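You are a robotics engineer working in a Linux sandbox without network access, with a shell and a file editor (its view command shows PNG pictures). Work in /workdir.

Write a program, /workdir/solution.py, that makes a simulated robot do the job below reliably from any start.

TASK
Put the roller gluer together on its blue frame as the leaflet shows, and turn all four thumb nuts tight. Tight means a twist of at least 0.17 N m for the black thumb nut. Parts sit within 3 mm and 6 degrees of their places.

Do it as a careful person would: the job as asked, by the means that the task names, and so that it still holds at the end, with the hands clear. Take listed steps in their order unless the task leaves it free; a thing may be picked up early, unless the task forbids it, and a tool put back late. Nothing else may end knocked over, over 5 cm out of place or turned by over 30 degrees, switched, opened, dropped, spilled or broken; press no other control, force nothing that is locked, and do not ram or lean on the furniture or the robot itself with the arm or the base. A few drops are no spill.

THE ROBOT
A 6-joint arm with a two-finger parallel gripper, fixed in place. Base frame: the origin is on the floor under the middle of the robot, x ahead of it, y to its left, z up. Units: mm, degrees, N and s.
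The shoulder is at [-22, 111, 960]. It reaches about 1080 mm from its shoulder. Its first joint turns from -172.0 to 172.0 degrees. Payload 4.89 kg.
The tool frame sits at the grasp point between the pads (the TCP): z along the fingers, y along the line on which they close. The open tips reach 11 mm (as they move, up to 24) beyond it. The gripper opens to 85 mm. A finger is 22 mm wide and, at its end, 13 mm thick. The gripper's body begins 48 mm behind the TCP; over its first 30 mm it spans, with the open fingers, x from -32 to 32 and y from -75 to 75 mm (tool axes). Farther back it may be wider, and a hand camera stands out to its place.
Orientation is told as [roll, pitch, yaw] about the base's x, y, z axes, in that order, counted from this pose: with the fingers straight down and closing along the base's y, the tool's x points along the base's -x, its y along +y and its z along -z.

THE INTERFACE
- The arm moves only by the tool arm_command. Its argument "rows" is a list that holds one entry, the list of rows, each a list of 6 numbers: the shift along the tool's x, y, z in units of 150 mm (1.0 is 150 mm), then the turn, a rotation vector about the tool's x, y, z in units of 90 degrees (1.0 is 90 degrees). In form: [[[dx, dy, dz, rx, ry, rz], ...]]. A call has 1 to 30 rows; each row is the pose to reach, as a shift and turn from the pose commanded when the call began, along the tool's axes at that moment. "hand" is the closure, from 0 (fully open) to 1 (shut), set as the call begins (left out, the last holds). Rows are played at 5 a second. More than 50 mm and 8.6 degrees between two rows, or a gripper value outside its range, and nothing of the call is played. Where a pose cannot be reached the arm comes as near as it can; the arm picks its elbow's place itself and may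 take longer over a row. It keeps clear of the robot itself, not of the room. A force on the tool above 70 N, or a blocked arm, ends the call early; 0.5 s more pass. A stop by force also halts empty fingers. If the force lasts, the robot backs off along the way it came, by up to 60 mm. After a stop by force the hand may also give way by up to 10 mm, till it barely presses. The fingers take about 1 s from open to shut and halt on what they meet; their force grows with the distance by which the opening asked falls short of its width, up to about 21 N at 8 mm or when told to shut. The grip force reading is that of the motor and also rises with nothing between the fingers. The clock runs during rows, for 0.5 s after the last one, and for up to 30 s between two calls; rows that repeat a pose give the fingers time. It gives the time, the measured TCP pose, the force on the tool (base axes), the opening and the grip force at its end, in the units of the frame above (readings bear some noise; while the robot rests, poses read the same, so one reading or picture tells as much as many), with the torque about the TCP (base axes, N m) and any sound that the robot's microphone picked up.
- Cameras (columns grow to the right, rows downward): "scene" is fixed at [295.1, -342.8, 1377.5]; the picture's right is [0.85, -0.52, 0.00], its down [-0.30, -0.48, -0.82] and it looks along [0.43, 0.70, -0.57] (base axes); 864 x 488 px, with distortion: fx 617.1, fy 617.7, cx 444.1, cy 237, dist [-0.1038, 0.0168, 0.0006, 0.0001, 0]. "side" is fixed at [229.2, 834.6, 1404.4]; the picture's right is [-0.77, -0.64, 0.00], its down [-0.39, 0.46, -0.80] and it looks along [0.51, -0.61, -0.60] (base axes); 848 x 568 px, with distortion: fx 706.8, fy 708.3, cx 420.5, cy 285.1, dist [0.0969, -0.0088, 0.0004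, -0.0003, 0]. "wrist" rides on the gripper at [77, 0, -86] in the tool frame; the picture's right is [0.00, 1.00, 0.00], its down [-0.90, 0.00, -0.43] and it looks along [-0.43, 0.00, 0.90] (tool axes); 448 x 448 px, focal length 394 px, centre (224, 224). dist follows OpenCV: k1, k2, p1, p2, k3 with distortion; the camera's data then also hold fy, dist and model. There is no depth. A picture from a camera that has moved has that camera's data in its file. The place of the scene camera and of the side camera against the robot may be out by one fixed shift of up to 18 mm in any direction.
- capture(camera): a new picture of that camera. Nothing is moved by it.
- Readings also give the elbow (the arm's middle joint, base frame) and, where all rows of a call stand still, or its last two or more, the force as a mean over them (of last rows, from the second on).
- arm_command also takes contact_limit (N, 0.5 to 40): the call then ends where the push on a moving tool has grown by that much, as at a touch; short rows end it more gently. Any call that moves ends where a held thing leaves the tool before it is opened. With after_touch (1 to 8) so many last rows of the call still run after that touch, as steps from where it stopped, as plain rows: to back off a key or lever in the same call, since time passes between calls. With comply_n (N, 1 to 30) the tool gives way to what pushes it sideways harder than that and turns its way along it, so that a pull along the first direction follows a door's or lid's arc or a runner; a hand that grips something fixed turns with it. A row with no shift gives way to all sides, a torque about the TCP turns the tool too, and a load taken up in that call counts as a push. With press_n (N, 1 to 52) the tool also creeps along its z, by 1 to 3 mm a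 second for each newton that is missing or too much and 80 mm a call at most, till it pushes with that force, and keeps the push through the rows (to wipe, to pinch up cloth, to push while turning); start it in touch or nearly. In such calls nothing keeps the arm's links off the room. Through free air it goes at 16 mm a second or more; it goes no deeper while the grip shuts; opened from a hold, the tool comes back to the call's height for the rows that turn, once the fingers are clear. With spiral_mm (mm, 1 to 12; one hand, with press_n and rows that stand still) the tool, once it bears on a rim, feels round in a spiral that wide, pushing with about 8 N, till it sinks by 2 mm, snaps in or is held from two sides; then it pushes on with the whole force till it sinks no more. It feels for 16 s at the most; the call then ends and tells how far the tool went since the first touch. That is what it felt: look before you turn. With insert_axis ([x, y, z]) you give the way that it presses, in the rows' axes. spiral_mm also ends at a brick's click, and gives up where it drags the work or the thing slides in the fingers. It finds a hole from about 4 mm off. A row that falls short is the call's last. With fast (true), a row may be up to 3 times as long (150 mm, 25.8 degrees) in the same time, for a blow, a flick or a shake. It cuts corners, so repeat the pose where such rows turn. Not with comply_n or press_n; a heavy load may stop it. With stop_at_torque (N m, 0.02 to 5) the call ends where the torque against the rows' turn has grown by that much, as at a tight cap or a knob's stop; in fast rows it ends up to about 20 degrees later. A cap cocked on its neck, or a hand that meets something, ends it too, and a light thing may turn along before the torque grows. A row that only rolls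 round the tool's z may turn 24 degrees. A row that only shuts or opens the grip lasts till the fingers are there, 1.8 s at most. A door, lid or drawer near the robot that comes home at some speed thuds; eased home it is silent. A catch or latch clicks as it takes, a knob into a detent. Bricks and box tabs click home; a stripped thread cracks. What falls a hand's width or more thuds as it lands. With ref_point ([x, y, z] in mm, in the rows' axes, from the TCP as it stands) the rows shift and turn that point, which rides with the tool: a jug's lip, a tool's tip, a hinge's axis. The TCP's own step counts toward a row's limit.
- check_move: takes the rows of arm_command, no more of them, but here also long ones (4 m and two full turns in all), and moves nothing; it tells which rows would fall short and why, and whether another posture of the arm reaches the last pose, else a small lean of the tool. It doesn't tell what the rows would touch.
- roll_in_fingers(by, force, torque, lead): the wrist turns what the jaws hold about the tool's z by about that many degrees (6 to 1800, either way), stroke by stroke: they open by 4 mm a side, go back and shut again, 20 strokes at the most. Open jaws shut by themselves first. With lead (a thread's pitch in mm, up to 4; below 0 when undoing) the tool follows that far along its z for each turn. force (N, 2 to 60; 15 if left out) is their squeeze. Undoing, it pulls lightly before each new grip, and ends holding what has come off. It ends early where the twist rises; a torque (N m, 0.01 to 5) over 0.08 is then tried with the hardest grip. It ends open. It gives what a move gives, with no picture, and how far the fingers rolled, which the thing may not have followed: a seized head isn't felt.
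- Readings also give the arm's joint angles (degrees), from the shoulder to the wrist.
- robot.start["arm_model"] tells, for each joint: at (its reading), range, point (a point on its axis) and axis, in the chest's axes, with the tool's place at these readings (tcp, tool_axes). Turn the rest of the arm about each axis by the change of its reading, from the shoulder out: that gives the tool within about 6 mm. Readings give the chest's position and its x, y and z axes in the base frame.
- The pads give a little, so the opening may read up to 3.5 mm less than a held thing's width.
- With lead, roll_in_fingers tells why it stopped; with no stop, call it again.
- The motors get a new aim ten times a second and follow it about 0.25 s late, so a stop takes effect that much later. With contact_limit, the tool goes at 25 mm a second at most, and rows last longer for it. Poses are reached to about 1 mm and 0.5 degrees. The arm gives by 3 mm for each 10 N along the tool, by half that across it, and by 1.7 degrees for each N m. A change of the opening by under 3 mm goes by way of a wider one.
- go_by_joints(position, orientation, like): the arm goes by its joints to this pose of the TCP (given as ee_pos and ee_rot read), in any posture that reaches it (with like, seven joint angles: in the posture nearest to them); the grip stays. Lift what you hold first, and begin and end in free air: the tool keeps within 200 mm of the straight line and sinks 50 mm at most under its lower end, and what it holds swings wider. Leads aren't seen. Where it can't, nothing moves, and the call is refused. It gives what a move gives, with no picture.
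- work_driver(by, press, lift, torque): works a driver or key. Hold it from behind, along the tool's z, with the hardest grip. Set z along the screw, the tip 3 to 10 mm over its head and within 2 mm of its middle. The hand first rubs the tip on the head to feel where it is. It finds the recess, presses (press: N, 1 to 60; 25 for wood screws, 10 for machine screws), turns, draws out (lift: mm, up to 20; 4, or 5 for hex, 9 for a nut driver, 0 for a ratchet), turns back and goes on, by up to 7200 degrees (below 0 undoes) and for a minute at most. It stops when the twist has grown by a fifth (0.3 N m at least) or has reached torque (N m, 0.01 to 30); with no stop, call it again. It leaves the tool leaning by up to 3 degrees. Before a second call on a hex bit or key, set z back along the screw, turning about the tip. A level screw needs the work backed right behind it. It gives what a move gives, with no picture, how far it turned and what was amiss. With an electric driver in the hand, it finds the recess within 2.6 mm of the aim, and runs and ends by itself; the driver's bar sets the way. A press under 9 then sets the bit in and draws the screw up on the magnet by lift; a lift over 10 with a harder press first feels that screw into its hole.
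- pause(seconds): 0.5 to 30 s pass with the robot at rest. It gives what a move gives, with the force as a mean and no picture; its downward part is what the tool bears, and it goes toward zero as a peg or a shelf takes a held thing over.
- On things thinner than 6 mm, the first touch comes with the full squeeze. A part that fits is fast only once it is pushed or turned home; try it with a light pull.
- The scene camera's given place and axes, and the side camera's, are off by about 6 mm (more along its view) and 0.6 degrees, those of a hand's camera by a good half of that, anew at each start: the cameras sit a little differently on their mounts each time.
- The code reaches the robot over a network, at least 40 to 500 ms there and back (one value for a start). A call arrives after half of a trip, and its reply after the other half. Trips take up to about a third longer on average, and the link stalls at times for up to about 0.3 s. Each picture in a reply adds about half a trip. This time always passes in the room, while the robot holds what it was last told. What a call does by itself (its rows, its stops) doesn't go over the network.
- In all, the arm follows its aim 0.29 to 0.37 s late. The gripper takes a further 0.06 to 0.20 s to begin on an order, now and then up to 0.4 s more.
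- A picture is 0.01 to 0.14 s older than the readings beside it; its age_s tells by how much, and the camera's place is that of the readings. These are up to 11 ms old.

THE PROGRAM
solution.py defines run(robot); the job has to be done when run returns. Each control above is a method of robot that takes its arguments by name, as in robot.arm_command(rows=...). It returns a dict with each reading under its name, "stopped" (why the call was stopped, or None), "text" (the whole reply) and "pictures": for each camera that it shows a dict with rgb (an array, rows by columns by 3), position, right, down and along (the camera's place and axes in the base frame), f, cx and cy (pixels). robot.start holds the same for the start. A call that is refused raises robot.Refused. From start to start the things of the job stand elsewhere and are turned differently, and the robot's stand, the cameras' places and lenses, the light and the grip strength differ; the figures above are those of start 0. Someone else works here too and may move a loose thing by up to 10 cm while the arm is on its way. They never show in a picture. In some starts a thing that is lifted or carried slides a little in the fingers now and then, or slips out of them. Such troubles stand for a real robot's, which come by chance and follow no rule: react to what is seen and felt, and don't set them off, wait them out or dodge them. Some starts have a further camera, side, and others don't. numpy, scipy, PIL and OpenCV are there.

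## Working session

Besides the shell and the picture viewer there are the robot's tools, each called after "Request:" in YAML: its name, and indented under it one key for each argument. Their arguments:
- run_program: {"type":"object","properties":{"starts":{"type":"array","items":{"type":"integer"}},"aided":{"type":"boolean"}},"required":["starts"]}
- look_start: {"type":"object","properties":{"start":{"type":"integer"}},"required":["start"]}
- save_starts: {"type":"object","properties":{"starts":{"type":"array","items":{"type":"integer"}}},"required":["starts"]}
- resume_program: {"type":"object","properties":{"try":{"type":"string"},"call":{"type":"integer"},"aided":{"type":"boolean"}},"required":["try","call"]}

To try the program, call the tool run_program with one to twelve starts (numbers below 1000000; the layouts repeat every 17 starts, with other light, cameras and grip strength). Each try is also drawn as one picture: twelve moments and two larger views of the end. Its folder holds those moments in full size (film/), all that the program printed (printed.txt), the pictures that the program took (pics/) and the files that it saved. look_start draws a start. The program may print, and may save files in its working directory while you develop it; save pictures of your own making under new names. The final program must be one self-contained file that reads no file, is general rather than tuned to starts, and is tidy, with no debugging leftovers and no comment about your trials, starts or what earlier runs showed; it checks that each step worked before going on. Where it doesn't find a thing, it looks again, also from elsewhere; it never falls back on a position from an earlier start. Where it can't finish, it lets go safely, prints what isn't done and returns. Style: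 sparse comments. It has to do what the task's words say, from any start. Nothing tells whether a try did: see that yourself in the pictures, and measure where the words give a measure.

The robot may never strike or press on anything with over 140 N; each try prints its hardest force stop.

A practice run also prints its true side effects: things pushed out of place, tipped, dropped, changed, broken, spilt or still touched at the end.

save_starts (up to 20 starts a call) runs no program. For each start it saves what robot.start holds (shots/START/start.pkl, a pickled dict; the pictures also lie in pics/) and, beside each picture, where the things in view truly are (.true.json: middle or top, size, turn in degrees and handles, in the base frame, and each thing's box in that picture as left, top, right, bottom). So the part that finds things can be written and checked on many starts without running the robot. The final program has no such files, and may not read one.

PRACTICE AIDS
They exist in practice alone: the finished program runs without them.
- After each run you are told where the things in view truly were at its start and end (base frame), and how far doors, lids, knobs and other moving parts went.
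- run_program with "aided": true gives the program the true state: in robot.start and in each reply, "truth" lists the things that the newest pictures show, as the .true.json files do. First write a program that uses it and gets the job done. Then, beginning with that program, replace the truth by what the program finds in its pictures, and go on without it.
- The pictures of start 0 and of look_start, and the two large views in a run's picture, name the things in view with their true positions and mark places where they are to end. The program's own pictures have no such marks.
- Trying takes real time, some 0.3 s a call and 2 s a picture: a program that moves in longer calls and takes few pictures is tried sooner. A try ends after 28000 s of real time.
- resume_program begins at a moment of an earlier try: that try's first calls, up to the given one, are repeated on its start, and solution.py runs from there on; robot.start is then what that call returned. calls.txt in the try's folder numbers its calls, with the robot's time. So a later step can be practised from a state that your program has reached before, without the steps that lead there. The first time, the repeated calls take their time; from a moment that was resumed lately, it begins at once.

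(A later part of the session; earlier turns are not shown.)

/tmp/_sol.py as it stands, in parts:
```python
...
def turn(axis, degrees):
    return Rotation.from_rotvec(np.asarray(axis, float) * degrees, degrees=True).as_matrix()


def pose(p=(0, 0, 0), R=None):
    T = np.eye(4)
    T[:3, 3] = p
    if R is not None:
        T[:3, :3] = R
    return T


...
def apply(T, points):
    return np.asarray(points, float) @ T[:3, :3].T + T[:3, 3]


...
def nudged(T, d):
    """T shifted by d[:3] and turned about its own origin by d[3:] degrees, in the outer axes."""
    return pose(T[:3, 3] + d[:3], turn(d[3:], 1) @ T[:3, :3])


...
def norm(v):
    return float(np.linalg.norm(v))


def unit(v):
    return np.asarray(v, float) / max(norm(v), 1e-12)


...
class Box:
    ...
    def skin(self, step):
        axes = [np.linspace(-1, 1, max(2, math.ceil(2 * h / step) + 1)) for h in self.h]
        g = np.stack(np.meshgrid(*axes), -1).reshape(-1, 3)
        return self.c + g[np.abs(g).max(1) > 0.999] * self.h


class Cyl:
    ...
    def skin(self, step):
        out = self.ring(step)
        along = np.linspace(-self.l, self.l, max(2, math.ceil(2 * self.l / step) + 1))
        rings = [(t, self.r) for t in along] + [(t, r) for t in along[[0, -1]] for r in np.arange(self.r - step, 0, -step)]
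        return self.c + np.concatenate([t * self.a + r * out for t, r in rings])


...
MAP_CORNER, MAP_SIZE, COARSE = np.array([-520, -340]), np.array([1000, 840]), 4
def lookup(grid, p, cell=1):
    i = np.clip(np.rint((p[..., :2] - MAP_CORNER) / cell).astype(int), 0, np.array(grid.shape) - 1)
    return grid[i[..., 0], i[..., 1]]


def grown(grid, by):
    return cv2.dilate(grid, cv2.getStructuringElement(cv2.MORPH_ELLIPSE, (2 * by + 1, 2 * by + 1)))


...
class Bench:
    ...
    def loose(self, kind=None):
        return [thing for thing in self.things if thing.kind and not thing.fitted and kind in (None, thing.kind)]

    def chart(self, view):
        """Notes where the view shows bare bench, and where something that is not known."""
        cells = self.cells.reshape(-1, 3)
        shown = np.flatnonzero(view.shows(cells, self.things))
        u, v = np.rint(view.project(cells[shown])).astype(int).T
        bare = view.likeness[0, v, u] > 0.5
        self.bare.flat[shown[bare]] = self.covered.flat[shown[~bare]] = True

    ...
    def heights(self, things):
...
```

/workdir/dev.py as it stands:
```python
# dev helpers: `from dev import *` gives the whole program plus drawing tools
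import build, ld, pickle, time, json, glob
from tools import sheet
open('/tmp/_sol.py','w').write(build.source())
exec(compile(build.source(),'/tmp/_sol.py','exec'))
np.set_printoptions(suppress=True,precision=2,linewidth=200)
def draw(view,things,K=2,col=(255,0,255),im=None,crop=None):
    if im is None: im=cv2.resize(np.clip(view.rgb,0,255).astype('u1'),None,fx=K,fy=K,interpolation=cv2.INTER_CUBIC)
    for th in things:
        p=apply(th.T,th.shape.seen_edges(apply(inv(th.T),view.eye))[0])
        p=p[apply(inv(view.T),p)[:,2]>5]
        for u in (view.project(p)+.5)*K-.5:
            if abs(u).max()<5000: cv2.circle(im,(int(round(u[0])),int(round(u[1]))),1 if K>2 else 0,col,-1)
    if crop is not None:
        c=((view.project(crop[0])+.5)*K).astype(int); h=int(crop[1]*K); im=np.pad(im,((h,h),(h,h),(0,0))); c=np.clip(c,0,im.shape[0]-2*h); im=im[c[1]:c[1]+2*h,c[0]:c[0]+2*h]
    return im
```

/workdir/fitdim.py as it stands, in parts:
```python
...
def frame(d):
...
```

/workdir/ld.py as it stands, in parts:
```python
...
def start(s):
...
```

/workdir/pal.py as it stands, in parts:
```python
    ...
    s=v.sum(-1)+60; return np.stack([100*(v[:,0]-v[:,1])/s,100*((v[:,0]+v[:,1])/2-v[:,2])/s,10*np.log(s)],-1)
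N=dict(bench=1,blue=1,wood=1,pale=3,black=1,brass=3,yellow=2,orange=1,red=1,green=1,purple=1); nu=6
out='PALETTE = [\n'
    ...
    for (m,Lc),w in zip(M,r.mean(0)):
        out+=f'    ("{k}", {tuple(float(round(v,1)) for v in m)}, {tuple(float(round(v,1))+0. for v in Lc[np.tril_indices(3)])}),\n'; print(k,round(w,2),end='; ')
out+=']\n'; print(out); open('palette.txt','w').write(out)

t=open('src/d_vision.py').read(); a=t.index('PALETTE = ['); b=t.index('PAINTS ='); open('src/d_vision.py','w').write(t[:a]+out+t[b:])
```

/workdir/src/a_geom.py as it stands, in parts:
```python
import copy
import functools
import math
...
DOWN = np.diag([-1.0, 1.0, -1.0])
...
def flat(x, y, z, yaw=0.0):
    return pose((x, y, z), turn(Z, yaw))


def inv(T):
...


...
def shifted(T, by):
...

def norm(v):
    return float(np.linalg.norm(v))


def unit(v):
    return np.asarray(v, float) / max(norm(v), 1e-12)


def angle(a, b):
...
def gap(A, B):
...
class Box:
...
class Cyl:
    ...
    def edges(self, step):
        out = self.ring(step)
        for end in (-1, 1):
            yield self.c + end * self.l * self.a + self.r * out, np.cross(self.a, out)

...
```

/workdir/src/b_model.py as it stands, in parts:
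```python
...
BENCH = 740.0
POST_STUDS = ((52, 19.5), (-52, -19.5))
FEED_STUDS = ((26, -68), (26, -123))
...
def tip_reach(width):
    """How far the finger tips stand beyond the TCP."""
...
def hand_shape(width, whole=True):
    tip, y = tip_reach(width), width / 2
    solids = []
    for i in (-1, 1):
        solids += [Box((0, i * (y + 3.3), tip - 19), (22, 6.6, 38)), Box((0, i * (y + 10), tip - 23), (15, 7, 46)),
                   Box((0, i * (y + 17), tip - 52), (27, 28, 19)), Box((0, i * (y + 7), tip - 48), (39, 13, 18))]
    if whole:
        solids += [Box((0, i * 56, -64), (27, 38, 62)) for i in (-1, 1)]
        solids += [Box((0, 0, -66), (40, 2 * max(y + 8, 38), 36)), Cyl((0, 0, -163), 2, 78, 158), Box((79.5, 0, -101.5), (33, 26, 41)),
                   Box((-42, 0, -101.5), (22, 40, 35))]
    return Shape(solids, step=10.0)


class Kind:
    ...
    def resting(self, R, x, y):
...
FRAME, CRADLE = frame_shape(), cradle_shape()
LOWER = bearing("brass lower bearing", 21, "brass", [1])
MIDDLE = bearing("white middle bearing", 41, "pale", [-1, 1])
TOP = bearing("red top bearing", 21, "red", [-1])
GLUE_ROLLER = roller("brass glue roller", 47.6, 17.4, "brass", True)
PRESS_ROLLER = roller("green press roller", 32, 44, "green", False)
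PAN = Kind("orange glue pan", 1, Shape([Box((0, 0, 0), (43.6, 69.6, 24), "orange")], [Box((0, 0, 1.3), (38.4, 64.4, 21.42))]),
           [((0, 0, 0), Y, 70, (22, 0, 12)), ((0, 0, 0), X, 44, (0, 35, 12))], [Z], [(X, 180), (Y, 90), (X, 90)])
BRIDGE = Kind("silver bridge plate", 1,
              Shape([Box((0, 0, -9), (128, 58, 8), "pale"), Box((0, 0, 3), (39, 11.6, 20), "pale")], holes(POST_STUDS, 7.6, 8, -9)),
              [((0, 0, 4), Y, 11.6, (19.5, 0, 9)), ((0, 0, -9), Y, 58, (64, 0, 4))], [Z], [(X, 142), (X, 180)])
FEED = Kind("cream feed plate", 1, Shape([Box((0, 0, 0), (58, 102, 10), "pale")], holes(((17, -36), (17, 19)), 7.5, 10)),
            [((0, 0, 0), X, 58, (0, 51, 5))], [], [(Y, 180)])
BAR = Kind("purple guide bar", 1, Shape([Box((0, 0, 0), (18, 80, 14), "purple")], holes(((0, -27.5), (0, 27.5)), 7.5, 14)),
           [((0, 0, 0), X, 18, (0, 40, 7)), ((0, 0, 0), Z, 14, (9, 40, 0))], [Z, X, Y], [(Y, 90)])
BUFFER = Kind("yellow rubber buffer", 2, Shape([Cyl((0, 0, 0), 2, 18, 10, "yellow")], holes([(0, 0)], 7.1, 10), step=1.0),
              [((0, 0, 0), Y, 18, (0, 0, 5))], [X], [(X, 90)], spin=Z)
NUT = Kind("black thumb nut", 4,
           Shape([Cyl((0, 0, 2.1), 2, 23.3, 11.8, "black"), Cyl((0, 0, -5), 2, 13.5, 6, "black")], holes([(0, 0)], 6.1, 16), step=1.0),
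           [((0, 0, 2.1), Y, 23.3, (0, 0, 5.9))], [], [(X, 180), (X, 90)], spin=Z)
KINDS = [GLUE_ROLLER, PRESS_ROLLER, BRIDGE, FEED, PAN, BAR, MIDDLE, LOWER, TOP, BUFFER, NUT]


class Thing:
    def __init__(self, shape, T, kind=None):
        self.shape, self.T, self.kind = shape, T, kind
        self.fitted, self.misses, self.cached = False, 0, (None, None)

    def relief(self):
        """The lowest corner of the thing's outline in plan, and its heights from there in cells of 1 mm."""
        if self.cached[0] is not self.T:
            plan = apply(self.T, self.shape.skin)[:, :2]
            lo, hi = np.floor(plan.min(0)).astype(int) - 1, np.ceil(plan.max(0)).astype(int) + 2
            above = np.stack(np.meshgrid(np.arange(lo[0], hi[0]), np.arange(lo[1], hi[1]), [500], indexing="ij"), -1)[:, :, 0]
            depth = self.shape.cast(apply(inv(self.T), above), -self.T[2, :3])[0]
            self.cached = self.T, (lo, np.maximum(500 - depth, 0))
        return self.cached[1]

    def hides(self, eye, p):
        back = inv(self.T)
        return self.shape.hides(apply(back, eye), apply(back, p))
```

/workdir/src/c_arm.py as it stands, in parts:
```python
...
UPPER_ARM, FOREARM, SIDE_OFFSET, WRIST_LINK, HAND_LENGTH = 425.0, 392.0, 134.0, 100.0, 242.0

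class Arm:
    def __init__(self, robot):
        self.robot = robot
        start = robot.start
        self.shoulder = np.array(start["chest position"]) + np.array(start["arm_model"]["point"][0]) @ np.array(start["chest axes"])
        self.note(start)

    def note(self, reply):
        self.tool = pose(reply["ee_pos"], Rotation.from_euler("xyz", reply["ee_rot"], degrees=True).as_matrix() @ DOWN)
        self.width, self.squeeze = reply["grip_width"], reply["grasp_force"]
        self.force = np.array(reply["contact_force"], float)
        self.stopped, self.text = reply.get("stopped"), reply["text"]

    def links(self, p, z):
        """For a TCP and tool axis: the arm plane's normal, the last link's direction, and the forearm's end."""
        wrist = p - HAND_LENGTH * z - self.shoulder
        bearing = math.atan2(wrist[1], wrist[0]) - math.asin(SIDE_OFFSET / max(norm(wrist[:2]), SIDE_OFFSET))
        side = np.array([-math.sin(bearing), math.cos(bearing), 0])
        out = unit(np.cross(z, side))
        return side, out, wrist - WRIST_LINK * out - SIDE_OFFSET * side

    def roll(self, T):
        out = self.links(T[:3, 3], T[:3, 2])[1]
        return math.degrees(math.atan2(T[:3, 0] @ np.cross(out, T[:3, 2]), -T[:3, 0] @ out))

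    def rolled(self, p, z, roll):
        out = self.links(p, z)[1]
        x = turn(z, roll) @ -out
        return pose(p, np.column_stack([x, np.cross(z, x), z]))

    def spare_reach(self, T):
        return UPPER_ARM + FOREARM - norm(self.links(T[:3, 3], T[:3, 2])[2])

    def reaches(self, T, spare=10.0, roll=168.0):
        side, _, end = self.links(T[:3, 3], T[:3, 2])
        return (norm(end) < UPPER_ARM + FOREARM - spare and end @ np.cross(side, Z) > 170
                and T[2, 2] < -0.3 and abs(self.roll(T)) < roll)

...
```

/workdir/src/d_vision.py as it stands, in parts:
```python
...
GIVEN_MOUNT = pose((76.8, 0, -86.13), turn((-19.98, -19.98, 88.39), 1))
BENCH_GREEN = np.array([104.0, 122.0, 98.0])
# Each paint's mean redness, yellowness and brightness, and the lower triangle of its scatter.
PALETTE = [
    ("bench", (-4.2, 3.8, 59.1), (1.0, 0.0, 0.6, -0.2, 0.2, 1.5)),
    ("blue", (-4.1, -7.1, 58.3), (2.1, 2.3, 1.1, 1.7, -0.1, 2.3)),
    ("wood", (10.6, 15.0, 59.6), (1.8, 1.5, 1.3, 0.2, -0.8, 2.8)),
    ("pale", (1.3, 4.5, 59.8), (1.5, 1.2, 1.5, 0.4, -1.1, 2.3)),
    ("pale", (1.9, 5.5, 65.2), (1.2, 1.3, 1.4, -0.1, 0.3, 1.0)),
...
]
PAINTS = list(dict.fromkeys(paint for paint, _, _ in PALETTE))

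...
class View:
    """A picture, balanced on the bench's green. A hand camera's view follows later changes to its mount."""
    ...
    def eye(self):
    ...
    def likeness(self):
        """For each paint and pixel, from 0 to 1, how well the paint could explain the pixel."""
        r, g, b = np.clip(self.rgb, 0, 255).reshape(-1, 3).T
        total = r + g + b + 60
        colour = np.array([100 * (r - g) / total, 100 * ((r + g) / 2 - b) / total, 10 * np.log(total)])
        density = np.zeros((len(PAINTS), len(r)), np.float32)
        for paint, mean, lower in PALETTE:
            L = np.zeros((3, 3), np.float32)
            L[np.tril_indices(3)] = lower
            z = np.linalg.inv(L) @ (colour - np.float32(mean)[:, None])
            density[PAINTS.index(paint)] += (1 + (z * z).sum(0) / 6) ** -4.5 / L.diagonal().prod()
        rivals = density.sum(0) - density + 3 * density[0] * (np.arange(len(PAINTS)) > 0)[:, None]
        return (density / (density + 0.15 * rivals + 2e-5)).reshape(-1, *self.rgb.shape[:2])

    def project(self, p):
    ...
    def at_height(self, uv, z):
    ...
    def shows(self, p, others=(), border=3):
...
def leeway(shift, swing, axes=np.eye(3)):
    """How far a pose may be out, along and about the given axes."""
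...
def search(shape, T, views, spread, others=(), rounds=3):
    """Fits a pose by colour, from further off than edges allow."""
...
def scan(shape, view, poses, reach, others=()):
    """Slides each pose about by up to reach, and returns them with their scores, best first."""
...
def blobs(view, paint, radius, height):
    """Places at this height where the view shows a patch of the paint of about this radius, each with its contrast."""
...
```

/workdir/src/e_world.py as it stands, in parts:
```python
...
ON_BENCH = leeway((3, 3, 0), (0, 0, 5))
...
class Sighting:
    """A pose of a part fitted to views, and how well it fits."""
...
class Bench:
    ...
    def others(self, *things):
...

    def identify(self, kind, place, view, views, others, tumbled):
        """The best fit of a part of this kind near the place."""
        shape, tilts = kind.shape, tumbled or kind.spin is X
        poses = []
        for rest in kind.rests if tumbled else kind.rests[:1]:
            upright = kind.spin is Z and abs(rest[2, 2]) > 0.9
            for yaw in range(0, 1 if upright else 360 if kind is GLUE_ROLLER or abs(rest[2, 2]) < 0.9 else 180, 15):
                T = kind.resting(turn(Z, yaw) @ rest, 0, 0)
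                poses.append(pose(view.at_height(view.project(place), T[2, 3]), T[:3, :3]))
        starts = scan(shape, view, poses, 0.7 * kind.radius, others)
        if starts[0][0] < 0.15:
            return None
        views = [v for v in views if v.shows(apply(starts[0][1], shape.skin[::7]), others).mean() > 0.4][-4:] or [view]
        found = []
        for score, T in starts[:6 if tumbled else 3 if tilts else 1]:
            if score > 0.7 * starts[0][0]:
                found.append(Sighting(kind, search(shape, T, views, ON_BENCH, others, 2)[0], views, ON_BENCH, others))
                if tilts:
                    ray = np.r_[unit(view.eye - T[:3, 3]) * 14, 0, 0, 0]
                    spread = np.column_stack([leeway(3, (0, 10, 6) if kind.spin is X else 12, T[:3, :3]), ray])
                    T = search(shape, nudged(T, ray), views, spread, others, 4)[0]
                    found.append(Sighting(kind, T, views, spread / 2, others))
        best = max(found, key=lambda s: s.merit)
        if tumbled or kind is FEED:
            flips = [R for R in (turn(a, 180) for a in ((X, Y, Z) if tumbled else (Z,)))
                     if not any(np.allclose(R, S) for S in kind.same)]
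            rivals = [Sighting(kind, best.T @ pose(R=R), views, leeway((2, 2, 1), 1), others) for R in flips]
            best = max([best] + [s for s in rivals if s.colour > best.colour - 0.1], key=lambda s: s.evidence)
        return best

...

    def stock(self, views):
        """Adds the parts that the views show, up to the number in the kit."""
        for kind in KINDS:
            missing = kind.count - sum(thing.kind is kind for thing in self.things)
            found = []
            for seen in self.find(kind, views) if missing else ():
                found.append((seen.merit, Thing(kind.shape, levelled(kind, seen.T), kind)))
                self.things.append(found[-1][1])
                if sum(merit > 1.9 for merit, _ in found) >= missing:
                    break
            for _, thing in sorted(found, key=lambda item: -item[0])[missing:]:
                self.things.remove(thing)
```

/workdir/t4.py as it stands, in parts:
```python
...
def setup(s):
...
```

View /workdir/pics/a.png

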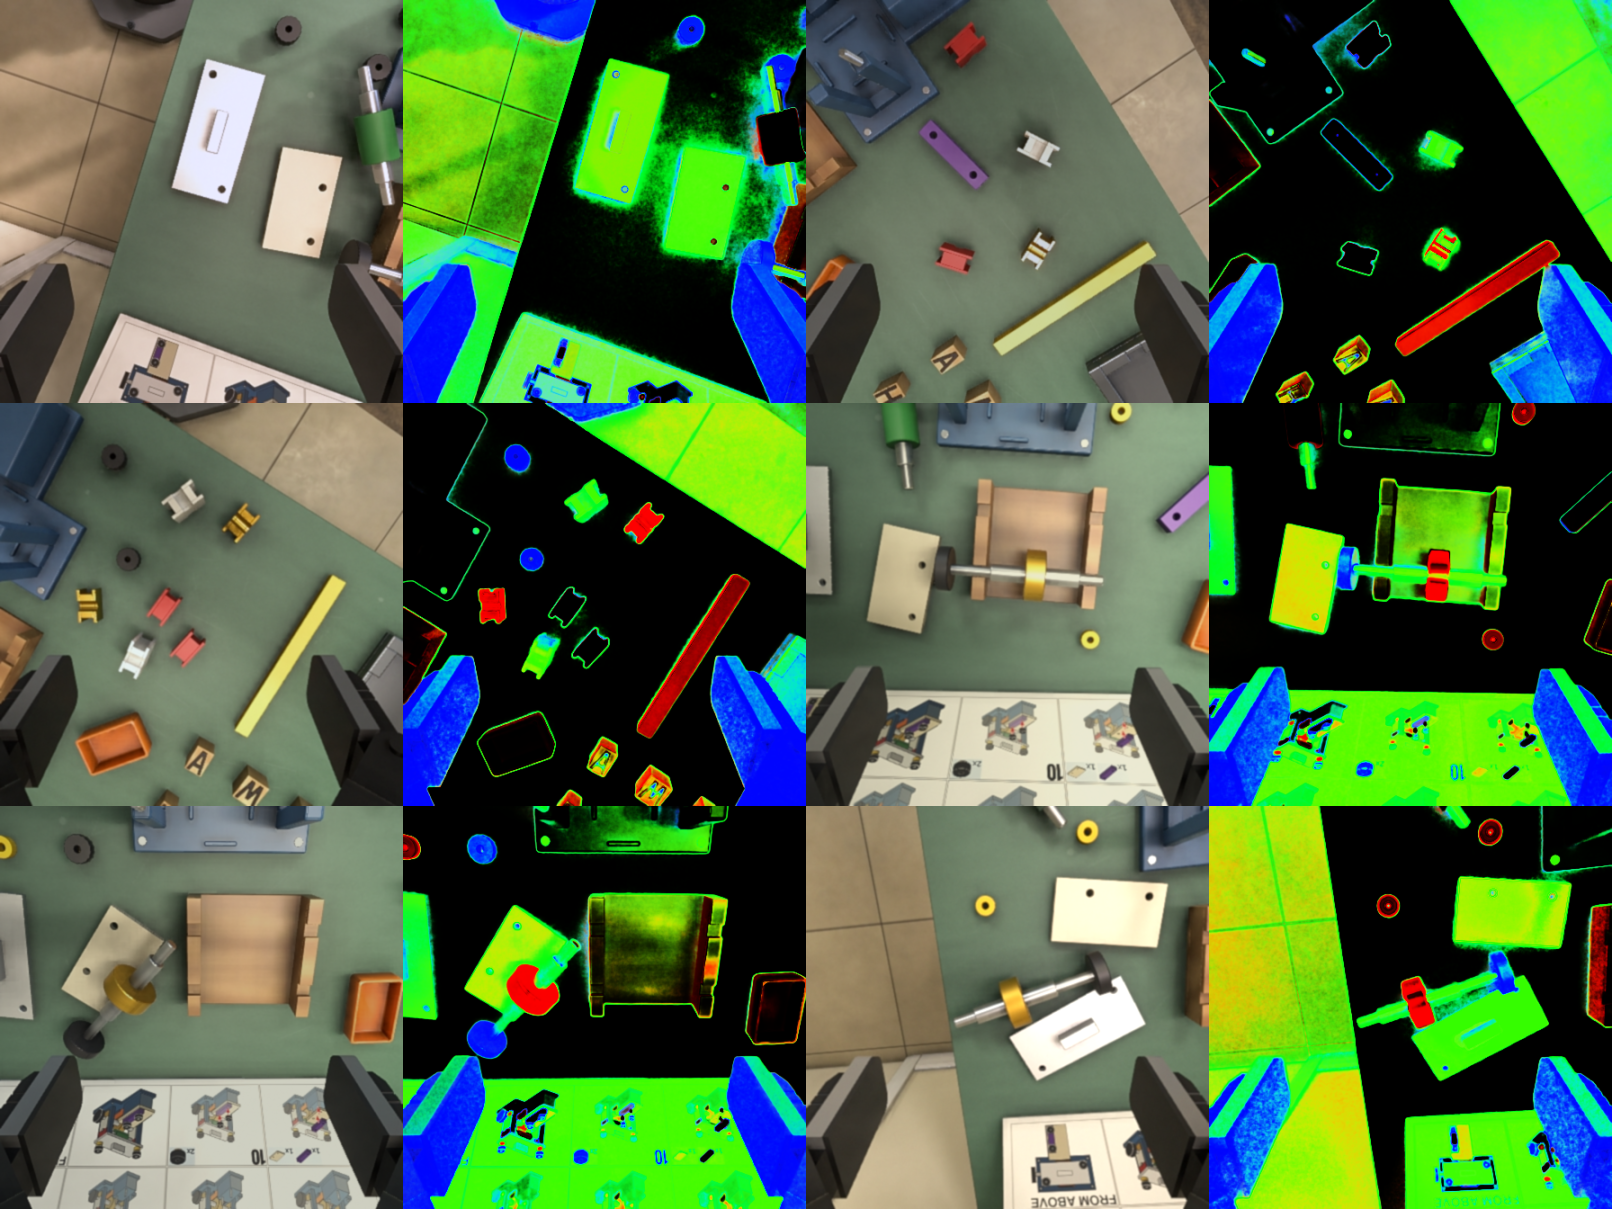

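```bash
cd /workdir && python - <<'E'
s=open('pal.py').read()
s=s.replace("bench=1,blue=1,wood=1","bench=2,blue=2,wood=2").replace('''("{k}", {tuple''','''("{k}", {round(float(w)*dict(bench=12,blue=4,wood=4).get(k,1),1)}, {tuple''')
open('pal.py','w').write(s)
s=open('src/d_vision.py').read()
s=s.replace("for paint, _, _ in PALETTE","for paint, *_ in PALETTE").replace("for paint, mean, lower in PALETTE","for paint, weight, mean, lower in PALETTE").replace("+= (1 + (z * z)","+= weight * (1 + (z * z)")
s=s.replace('''        rivals = density.sum(0) - density + 3 * density[0] * (np.arange(len(PAINTS)) > 0)[:, None]
        return (density / (density + 0.15 * rivals + 2e-5))''','''        return (density / (0.8 * density + 0.2 * density.sum(0) + 1e-6))''').replace("# Each paint's mean","# Each paint's weight, its mean")
open('src/d_vision.py','w').write(s)
s=open('src/e_world.py').read()
a=s.index('    def identify('); b=s.index('    def stock(')
s=s[:a]+'''    def guesses(self, kind, place, view, others, tumbled):
        poses = []
        for rest in kind.rests if tumbled else kind.rests[:1]:
            upright = abs(rest[2, 2]) > 0.9
            for yaw in range(0, 360 if kind is GLUE_ROLLER or not upright else 1 if kind.spin is Z else 180, 15):
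                T = kind.resting(turn(Z, yaw) @ rest, 0, 0)
                poses.append(pose(view.at_height(view.project(place), T[2, 3]), T[:3, :3]))
        return scan(kind.shape, view, poses, 0.6 * kind.radius, others)

    def identify(self, kind, guesses, views, others, tumbled):
        """The best fit that can be had from these guesses."""
        shape, (top, T) = kind.shape, guesses[0]
        views = sorted(views, key=lambda v: norm(v.eye - T[:3, 3]) / (0.01 + v.shows(apply(T, shape.skin[::7]), others).mean() ** 2))[:3]
        found = []
        for score, T in guesses[:10 if tumbled else 4]:
            if score < 0.6 * top or found and max(s.merit for s in found) > 1.95 and not tumbled:
                break
            found.append(Sighting(kind, search(shape, T, views, ON_BENCH, others, 1)[0], views, ON_BENCH, others))
            if tumbled or kind.spin is X:
                ray = np.r_[unit(views[0].eye - T[:3, 3]) * 12, 0, 0, 0]
                spread = np.column_stack([leeway(3, (0, 10, 6) if kind.spin is X else 12, T[:3, :3]), ray])
                T = search(shape, nudged(T, ray), views, spread, others, 4)[0]
                found.append(Sighting(kind, T, views, spread / 2, others))
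        best = max(found, key=lambda s: s.merit)
        flips = [turn(axis, 180) for axis in ((X, Y, Z) if tumbled else (Z,) if kind is FEED else ())]
        rivals = [Sighting(kind, best.T @ pose(R=R), views, leeway((2, 2, 1), 1), others)
                  for R in flips if not any(np.allclose(R, S) for S in kind.same)]
        return max([best] + [s for s in rivals if s.colour > best.colour - 0.1], key=lambda s: s.evidence)

    def find(self, kind, views, tumbled=False, but=None):
        """Yields sightings of parts of this kind that are not yet known, the likeliest first."""
        def new(p, view):
            alike = [t for t in self.others(but)[1:] if any(s.paint == kind.paint for s in t.shape.solids)]
            return view.shows(p + [(0, 0, 0), (5, 0, 0), (-5, 0, 0), (0, 5, 0), (0, -5, 0)], alike).mean() > 0.5

        height, leads = kind.resting(np.eye(3), 0, 0)[2, 3], []
        spots = sorted(((*spot, view) for view in views for spot in blobs(view, kind.paint, kind.radius, height)), key=lambda s: -s[0])
        for contrast, p, view in spots:
            if len(leads) < 12 and contrast > 0.25 * spots[0][0] and sum(norm(p - q) < 20 for _, q, _ in leads) < 2 and new(p, view):
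                leads.append((self.guesses(kind, p, view, self.others(but), tumbled), p, view))
        for guesses, p, view in sorted(leads, key=lambda lead: -lead[0][0][0])[:2 * kind.count + 3]:
            if guesses[0][0] > 0.2 and new(p, view):
                seen = self.identify(kind, guesses, views, self.others(but), tumbled)
                if seen.sound:
                    yield seen

'''+s[b:]
open('src/e_world.py','w').write(s)
s=open('src/b_model.py').read()
s=s.replace("KINDS = [GLUE_ROLLER, PRESS_ROLLER, BRIDGE, FEED, PAN, BAR, MIDDLE, LOWER, TOP, BUFFER, NUT]","KINDS = [PRESS_ROLLER, GLUE_ROLLER, PAN, BAR, TOP, BUFFER, LOWER, BRIDGE, FEED, MIDDLE, NUT]")
open('src/b_model.py','w').write(s)
E
python pal.py | head -1 | cut -c1-300; export OMP_NUM_THREADS=1 OPENBLAS_NUM_THREADS=1; (python t4.py 'range(0,9)' > /tmp/o1 2>&1 & python t4.py 'range(9,17)' > /tmp/o2 2>&1; wait); cat /tmp/o1 /tmp/o2 | cut -d']' -f3-
```

```text
bench 0.07; bench 0.93; blue 0.72; blue 0.28; wood 0.25; wood 0.75; pale 0.4; pale 0.35; pale 0.25; black 1.0; brass 0.19; brass 0.27; brass 0.54; yellow 0.29; yellow 0.71; orange 1.0; red 1.0; green 1.0; purple 1.0; PALETTE = [
 18 [] worst [('orange', [0.75, 0.88, 0.75, 1.0]), ('brass', [0.76, 0.92, 0.97, 1.0])] 4.3 12.0
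 18 [] worst [('brass', [0.69, 0.86, 0.98, 1.0]), ('orange', [0.82, 0.77, 0.81, 1.0])] 3.7 13.6
 18 [] worst [('pale', [0.81, 0.83, 0.94, 1.0]), ('brass', [0.71, 0.93, 0.94, 0.9])] 4.1 10.8
 18 [] worst [('orange', [0.68, 0.84, 0.84, 1.0]), ('pale', [0.68, 0.93, 0.99, 1.0])] 3.3 9.5
 18 [] worst [('brass', [0.68, 1.0, 0.78, 1.0]), ('brass', [0.75, 0.95, 0.96, 1.0])] 3.2 9.5
 18 [] worst [('brass', [0.68, 0.89, 0.91, 1.0]), ('brass', [0.65, 0.94, 0.86, 1.0])] 3.0 11.4
 18 ['purple guide bar off 3.5 yaw 6'] worst [('purple', [0.7, 0.74, 0.66, 0.61]), ('brass', [0.65, 0.95, 0.88, 1.0])] 4.2 10.4
 18 [] worst [('pale', [0.73, 0.85, 0.9, 1.0]), ('pale', [0.76, 0.88, 0.94, 1.0])] 3.6 10.3
 18 [] worst [('brass', [0.61, 0.97, 0.99, 1.0]), ('pale', [0.75, 0.95, 0.99, 1.0])] 3.7 11.5
 18 [] worst [('brass', [0.6, 0.92, 0.95, 1.0]), ('pale', [0.7, 0.83, 0.86, 0.92])] 3.5 14.0
 18 [] worst [('pale', [0.72, 0.88, 0.91, 1.0]), ('brass', [0.72, 0.96, 0.87, 1.0])] 4.3 10.5
 18 [] worst [('pale', [0.55, 0.85, 0.8, 1.0]), ('brass', [0.6, 0.9, 0.94, 1.0])] 3.9 18.2
 18 [] worst [('pale', [0.67, 0.89, 0.86, 1.0]), ('brass', [0.71, 0.89, 0.65, 1.0])] 3.8 12.6
 18 [] worst [('pale', [0.72, 0.82, 0.9, 1.0]), ('brass', [0.75, 0.9, 0.84, 1.0])] 4.0 11.9
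 18 [] worst [('brass', [0.71, 0.93, 0.93, 1.0]), ('pale', [0.87, 0.83, 0.95, 1.0])] 4.1 10.1
 18 [] worst [('brass', [0.73, 0.9, 0.96, 1.0]), ('pale', [0.75, 0.9, 0.91, 1.0])] 3.3 9.9
 18 [] worst [('pale', [0.74, 0.92, 0.88, 1.0]), ('green', [0.78, 0.89, 0.96, 1.0])] 3.9 8.8
```

```bash
cd /workdir
python - <<'E'
s=open('src/c_arm.py').read()
a=s.index('class Arm:'); b=s.index('    def links(')
s=s[:a]+'''class Arm:
    """Poses are told in the working axes, into which origin takes the base frame."""

    def __init__(self, robot):
        self.robot, start = robot, robot.start
        self.origin, self.mount, self.offsets = flat(0, 0, -BENCH), GIVEN_MOUNT.copy(), []
        first_joint = np.array(start["arm_model"]["point"][0]) @ np.array(start["chest axes"])
        self.shoulder = apply(self.origin, start["chest position"] + first_joint)
        self.note(start)

    def note(self, reply):
        self.reading = pose(reply["ee_pos"], Rotation.from_euler("xyz", reply["ee_rot"], degrees=True).as_matrix() @ DOWN)
        self.width, self.force = reply["grip_width"], self.origin[:3, :3] @ reply["contact_force"]
        self.stopped, self.text = reply.get("stopped"), reply["text"]

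    @property
    def tool(self):
        return self.origin @ shifted(self.reading, np.median(self.offsets, 0) if self.offsets else 0)

    def rebase(self, F):
        self.origin, self.shoulder = inv(F) @ self.origin, apply(inv(F), self.shoulder)

    def look(self):
        view = View(self.robot.capture(camera="wrist")["pictures"]["wrist"], self.origin, self.mount, self.width)
        self.offsets.append((inv(self.origin) @ view.tool - self.reading)[:3, 3])
        return view

'''+s[b:]
s=s.replace("out = unit(np.cross(z, side))","out = unit(cross(z, side))").replace("np.cross(","cross(")
s=s.replace('''    def spare_reach(self, T):
        return UPPER_ARM + FOREARM - norm(self.links(T[:3, 3], T[:3, 2])[2])

''','')
s=s.replace("def reaches(self, T, spare=10.0, roll=168.0):","def reaches(self, T, spare=12.0, roll=165.0):")
open('src/c_arm.py','w').write(s)
s=open('src/a_geom.py').read()
s=s.replace('''def norm(v):
    return float(np.linalg.norm(v))
''','''def norm(v):
    return math.hypot(*v)


def cross(a, b):
    return np.array([a[1] * b[2] - a[2] * b[1], a[2] * b[0] - a[0] * b[2], a[0] * b[1] - a[1] * b[0]])
''')
open('src/a_geom.py','w').write(s)
s=open('src/b_model.py').read()
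s=s.replace("Box((0, 0, -66), (40, 2 * max(y + 8, 38), 36))","Box((0, 0, -66), (40, 2 * y + 16, 36)), Cyl((0, 0, -66), 2, 64, 36)").replace("solids += [Box((0, 0, -66), (40, 2 * y + 16, 36)), Cyl((0, 0, -66), 2, 64, 36), Cyl((0, 0, -163), 2, 78, 158), Box((79.5, 0, -101.5), (33, 26, 41)),\n                   Box(","solids += [Box((0, 0, -66), (40, 2 * max(y + 8, 38), 36)), Cyl((0, 0, -66), 2, 64, 36), Cyl((0, 0, -163), 2, 78, 158),\n                   Box((79.5, 0, -101.5), (33, 26, 41)), Box(")
s=s.replace("[((0, 0, 0), X, 18, (0, 40, 7)), ((0, 0, 0), Z, 14, (9, 40, 0))]","[((0, 0, 0), X, 18, (0, 40, 7)), ((0, 0, 0), Z, 14, (9, 40, 0)), ((0, 0, 0), Y, 80, (9, 0, 7))]")
s=s.replace('''

class Thing:''','''

# The leaflet's steps: the part, its place, how far above that it first meets the frame, and how far it may slide down by itself.
Step = collections.namedtuple("Step", "kind goal entry slide", defaults=(0,))
STEPS = [Step(PAN, flat(0, 0, 23), 6, 4),
         *(Step(LOWER, flat(x, 0, 34.5), 83, 28) for x in (-52, 52)),
         Step(GLUE_ROLLER, flat(0, 0, 45), 67),
         *(Step(MIDDLE, flat(x, 0, 65.5), 62) for x in (-52, 52)),
         Step(PRESS_ROLLER, flat(0, 0, 86), 26),
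         *(Step(TOP, flat(x, 0, 96.5), 21) for x in (-52, 52)),
         Step(BRIDGE, flat(0, 0, 120), 23),
         *(Step(BUFFER, flat(x, y, 120), 15) for x, y in POST_STUDS),
         *(Step(NUT, flat(x, y, 133), 5) for x, y in POST_STUDS),
         Step(FEED, flat(9, -87, 64), 28.5),
         Step(BAR, flat(26, -95.5, 76), 18.5),
         *(Step(NUT, flat(x, y, 91), 4.5) for x, y in FEED_STUDS)]


class Thing:''')
open('src/b_model.py','w').write(s)
E
sed -i 's/^import copy$/import collections/' src/a_geom.py
cat > src/f_plan.py <<'E'


# ---------------------------------------------------------------- planning grips

Grasp = collections.namedtuple("Grasp", "cost G width")
Plan = collections.namedtuple("Plan", "cost grasp tool opening")


def tilt(T):
    return angle(T[:3, 2], -Z)


def backed(T, by):
    return shifted(T, -by * T[:3, 2])


@functools.lru_cache(None)
def grasps(kind):
    """Poses G of the tool in the part's axes, with a cost that prefers a broad hold near the part's middle."""
    found = []
    spins = [np.eye(3)] if kind.spin is None else [turn(kind.spin, a) for a in range(-90, 90, 15)]
    for rank, (middle, closing, width, half) in enumerate(kind.grips):
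        patch = np.stack(np.meshgrid(*(np.linspace(-h, h, 1 + int(h)) for h in half)), -1).reshape(-1, 3)
        for degrees in range(0, 360, 15):
            z = turn(closing, degrees) @ (-Z if closing is not Z else X)
            x = cross(closing, z)
            across, along = patch @ x, patch @ z
            for depth, aside in itertools.product((5, 8, 11, 14, 18, 24), (0, -6, 6, -12, 12, -24, 24)):
                tip = along.min() + depth
                touch = (np.abs(across - aside) < 11) & (along < tip - 1)
                if not touch.any() or abs(aside) > max(across.max() - 4, 0) or tip > along.max() + 14:
                    continue
                bite, breadth = tip - along[touch].min(), max(np.ptp(across[touch]), np.ptp(along[touch]))
                cost = 6 * rank + 0.4 * abs(aside) + 1.2 * max(11 - bite, 0) + 0.1 * max(depth - 14, 0) + 1.5 * max(9 - breadth, 0)
                G = pose(middle + aside * x + (tip - tip_reach(width)) * z, np.column_stack([x, closing, z]))
                found += [Grasp(cost, pose(R=S) @ G @ pose(R=flip), width) for S in spins for flip in (np.eye(3), turn(Z, 180))]
    return found


def equals(kind):
    """The turns that leave the part looking the same."""
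    spins = [np.eye(3)] if kind.spin is None else [turn(kind.spin, a) for a in range(0, 360, 15)]
    return [pose(R=S @ R) for R in kind.same for S in spins]


class Space:
    """Room for the arm among these things."""

    def __init__(self, arm, bench, things):
        self.arm, self.heights = arm, bench.heights(things)
        self.snug, self.easy = grown(self.heights, 2), grown(self.heights, 6)
        self.wide = grown(self.easy[::COARSE, ::COARSE].copy(), 10)

    def overlap(self, grid, T, points):
        p = apply(T, points)
        return (lookup(grid, p) - p[:, 2]).max()

    def arm_overlap(self, T):
        bones = self.arm.bones(T)
        return (lookup(self.wide, bones, COARSE) + 62 - bones[:, 2]).max()

    def cost(self, T, width, opening):
        """What it costs to hold something this wide at T and to open that far there; inf where there is no room."""
        if not self.arm.reaches(T):
            return np.inf
        hand, T = hand_shape(round(opening)).skin, backed(T, tip_reach(opening) - tip_reach(width))
        if any(self.overlap(self.snug, backed(T, by), hand) > -1.2 for by in ((0, 20, 45) if tilt(T) > 3 else (0,))):
            return np.inf
        if self.arm_overlap(T) > 0:
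            return np.inf
        return 3 * (self.overlap(self.easy, T, hand) > -1.2) + (abs(self.arm.roll(T)) / 110) ** 2 + 4 * (not self.arm.reaches(T, 30))

    def seat(self, step, grasp):
        """The best tool pose in which to let go of a part held so, as (cost, pose, height above its place), or None."""
        options = []
        for S in equals(step.kind):
            T = step.goal @ S @ grasp.G
            if tilt(T) < (8 if step.kind is NUT else 32):
                options.append((0.6 * tilt(T) + (abs(self.arm.roll(T)) / 110) ** 2 + 3 * (S[2, 2] < -0.9 and step.kind.spin is None), T))
        best = None
        for least, T in sorted(options, key=lambda option: option[0]):
            if best and best[0] <= least + 3:
                break
            opening = min(grasp.width + 6, 85)
            above = max(self.overlap(self.snug, T, hand_shape(round(opening)).skin) + 2.5, 0) if step.slide else 0
            cost = least + 0.5 * above + self.cost(shifted(T, above * Z), grasp.width, opening)
            if above <= step.slide and cost < (best[0] if best else np.inf):
                best = cost, shifted(T, above * Z), above
        return best

    def pick(self, thing, outcome, shunned=()):
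        """The best way to take hold of a thing; outcome gives what a grasp costs afterwards."""
        options = grasps(thing.kind)
        tools = thing.T @ np.array([grasp.G for grasp in options])
        tilts = np.degrees(np.arccos(np.clip(-tools[:, 2, 2], -1, 1)))
        least = np.array([grasp.cost for grasp in options]) + 0.25 * tilts + 20 * np.abs(tools[:, 2, 1])
        best = None
        for i in np.argsort(least, kind="stable"):
            if best and least[i] >= best.cost - 1:
                break
            if tilts[i] > 62 or not self.arm.reaches(tools[i]):
                continue
            grasp = options[i]
            extra = least[i] + sum(12 for T in shunned if gap(T, tools[i]) < (4, 0) and gap(T, tools[i])[1] < 20)
            for penalty, opening in ((0, min(grasp.width + 13, 85)), (2, min(grasp.width + 7, 85))):
                cost = extra + penalty + self.cost(tools[i], grasp.width, opening)
                if cost < (best.cost if best else np.inf):
                    cost += outcome(grasp)
                    if cost < (best.cost if best else np.inf):
                        best = Plan(cost, grasp, tools[i], opening)
        return best


def rests_for(kind, grasp):
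    """How a part held so could be stood on the bench, as (cost, turn), best first; upright and on its side come before upside down."""
    found = []
    for rest in kind.rests:
        for S in equals(kind) + ([] if abs(rest[2, 2]) > 0.5 else [pose(R=turn(Z, 180))]):
            R = rest @ S[:3, :3]
            lean = tilt(pose(R=R) @ grasp.G)
            if lean < 55:
                found.append((angle(rest[:, 2], Z) + 0.3 * lean + 30 * abs((R @ grasp.G[:3, 1])[2]), R))
    return sorted(found, key=lambda item: item[0])
E
sed -i 's/^import functools$/import functools\nimport itertools/' src/a_geom.py
cat > t6.py <<'E'
from t4 import *
import os
class Fake:
    def __init__(s,st): s.start=st
def world(s):
    f=f'/tmp/world{s}.pkl'
    if not os.path.exists(f):
        B,V,F,q=setup(s); B.stock(V)
        for v in V: B.chart(v)
        pickle.dump((F,[(t.kind and t.kind.name,t.T) for t in B.things],B.bare,B.covered),open(f,'wb'))
    F,th,bare,cov=pickle.load(open(f,'rb')); B=Bench(); K={k.name:k for k in KINDS}; B.bare,B.covered=bare,cov
    B.things+=[Thing(K[n].shape if n else CRADLE,T,K.get(n)) for n,T in th[1:]]
    arm=Arm(Fake(ld.start(s))); arm.rebase(flat(0,0,-BENCH)@F); return arm,B
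if __name__=='__main__':
  for s in eval(sys.argv[1]):
    arm,B=world(s); t=time.time(); msg=[]
    for st in STEPS:
        res=[]
        for th in B.loose(st.kind):
            sp=Space(arm,B,B.things); sp2=Space(arm,B,B.others(th))
            def outcome(g):
                r=sp2.seat(st,g)
                if r: return r[0]
                r=rests_for(st.kind,g); return 40+r[0][0] if r else np.inf
            p=sp.pick(th,outcome); res.append((p.cost if p else 999,p,th,p and sp2.seat(st,p.grasp)))
        c,p,th,se=min(res,key=lambda r:r[0])
        if not p: msg.append(f'{st.kind.name.split()[1]}:NONE')
        elif not se or tilt(p.tool)>5 or s==0: msg.append(f'{st.kind.name.split()[1]}:c{c:.0f} w{p.grasp.width:.0f} t{tilt(p.tool):.0f}'+(f' up{se[2]:.0f} z{se[1][2,3]:.0f}' if se else ' REGRASP'))
        th.T,th.fitted=st.goal,True
    print(s,round(time.time()-t),' | '.join(msg),flush=True)
E
export OMP_NUM_THREADS=1 OPENBLAS_NUM_THREADS=1; (timeout 550 python t6.py 'range(0,9)' > /tmp/o1 2>&1 & timeout 550 python t6.py 'range(9,17)' > /tmp/o2 2>&1; wait); cat /tmp/o1 /tmp/o2
```

```text
0 36 glue:c44 w70 t0 REGRASP | lower:c13 w19 t0 up25 z84 | lower:c22 w19 t15 up2 z63 | glue:c5 w48 t0 up0 z58 | middle:c3 w19 t0 up0 z99 | middle:c3 w19 t0 up0 z99 | press:c37 w32 t21 up0 z108 | top:c3 w19 t0 up0 z120 | top:c6 w19 t0 up0 z120 | bridge:c1 w12 t0 up0 z144 | rubber:c8 w18 t0 up0 z142 | rubber:c9 w18 t0 up0 z142 | thumb:c0 w23 t0 up0 z154 | thumb:c0 w23 t0 up0 z154 | feed:c4 w58 t0 up0 z80 | guide:c3 w18 t0 up0 z97 | thumb:c1 w23 t0 up0 z112 | thumb:c3 w23 t0 up0 z112
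1 37 glue:c42 w44 t30 up0 z51 | press:c38 w32 t21 up0 z106 | rubber:c28 w18 t15 up0 z144 | feed:c44 w58 t0 REGRASP
2 40 glue:c40 w70 t0 REGRASP | glue:c18 w48 t18 up0 z58 | thumb:NONE
3 19 glue:c55 w44 t15 REGRASP | glue:c11 w48 t9 up0 z58 | rubber:c28 w18 t15 up0 z144
4 22 glue:c43 w44 t30 up0 z51 | lower:c28 w19 t15 up0 z64 | glue:c87 w16 t35 REGRASP | press:c55 w16 t0 REGRASP | rubber:c28 w18 t15 up0 z144
5 22 glue:c42 w44 t30 up0 z51 | lower:c23 w19 t15 up0 z63
6 17 glue:c40 w70 t0 REGRASP | glue:NONE
7 20 glue:c61 w70 t30 REGRASP | middle:c35 w19 t30 up0 z91 | press:c51 w16 t0 REGRASP | guide:c13 w18 t15 up0 z99
8 15 glue:c47 w70 t0 REGRASP
9 30 glue:c40 w70 t0 REGRASP | rubber:NONE
10 42 glue:c43 w44 t30 up0 z51 | glue:NONE | middle:c15 w19 t15 up0 z97 | middle:c63 w34 t30 REGRASP | press:NONE | top:c16 w19 t15 up0 z121 | rubber:c31 w18 t15 up0 z144 | guide:c77 w80 t15 REGRASP
11 47 glue:c40 w70 t0 REGRASP | press:c23 w32 t15 up0 z98 | top:c57 w34 t15 REGRASP | thumb:c77 w23 t30 REGRASP
12 18 glue:NONE | lower:c30 w19 t15 up0 z64 | glue:c56 w16 t2 REGRASP | middle:c54 w34 t15 REGRASP | press:c37 w32 t21 up0 z108 | top:c54 w34 t15 REGRASP | rubber:NONE | guide:NONE
13 16 glue:NONE | glue:c54 w16 t2 REGRASP | press:c22 w32 t11 up0 z98 | top:c44 w19 t30 up0 z123
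14 35 glue:c42 w44 t30 up0 z51 | glue:c72 w16 t15 REGRASP | thumb:c52 w23 t15 REGRASP | thumb:NONE
15 25 glue:c44 w70 t0 REGRASP | lower:c23 w19 t15 up0 z63 | top:c25 w19 t15 up0 z118 | guide:c46 w18 t30 up0 z101 | thumb:c49 w23 t15 REGRASP
16 23 glue:c41 w44 t30 up0 z51 | lower:c53 w34 t0 REGRASP | rubber:c32 w18 t15 up0 z144 | rubber:NONE | thumb:c52 w23 t15 REGRASP
```

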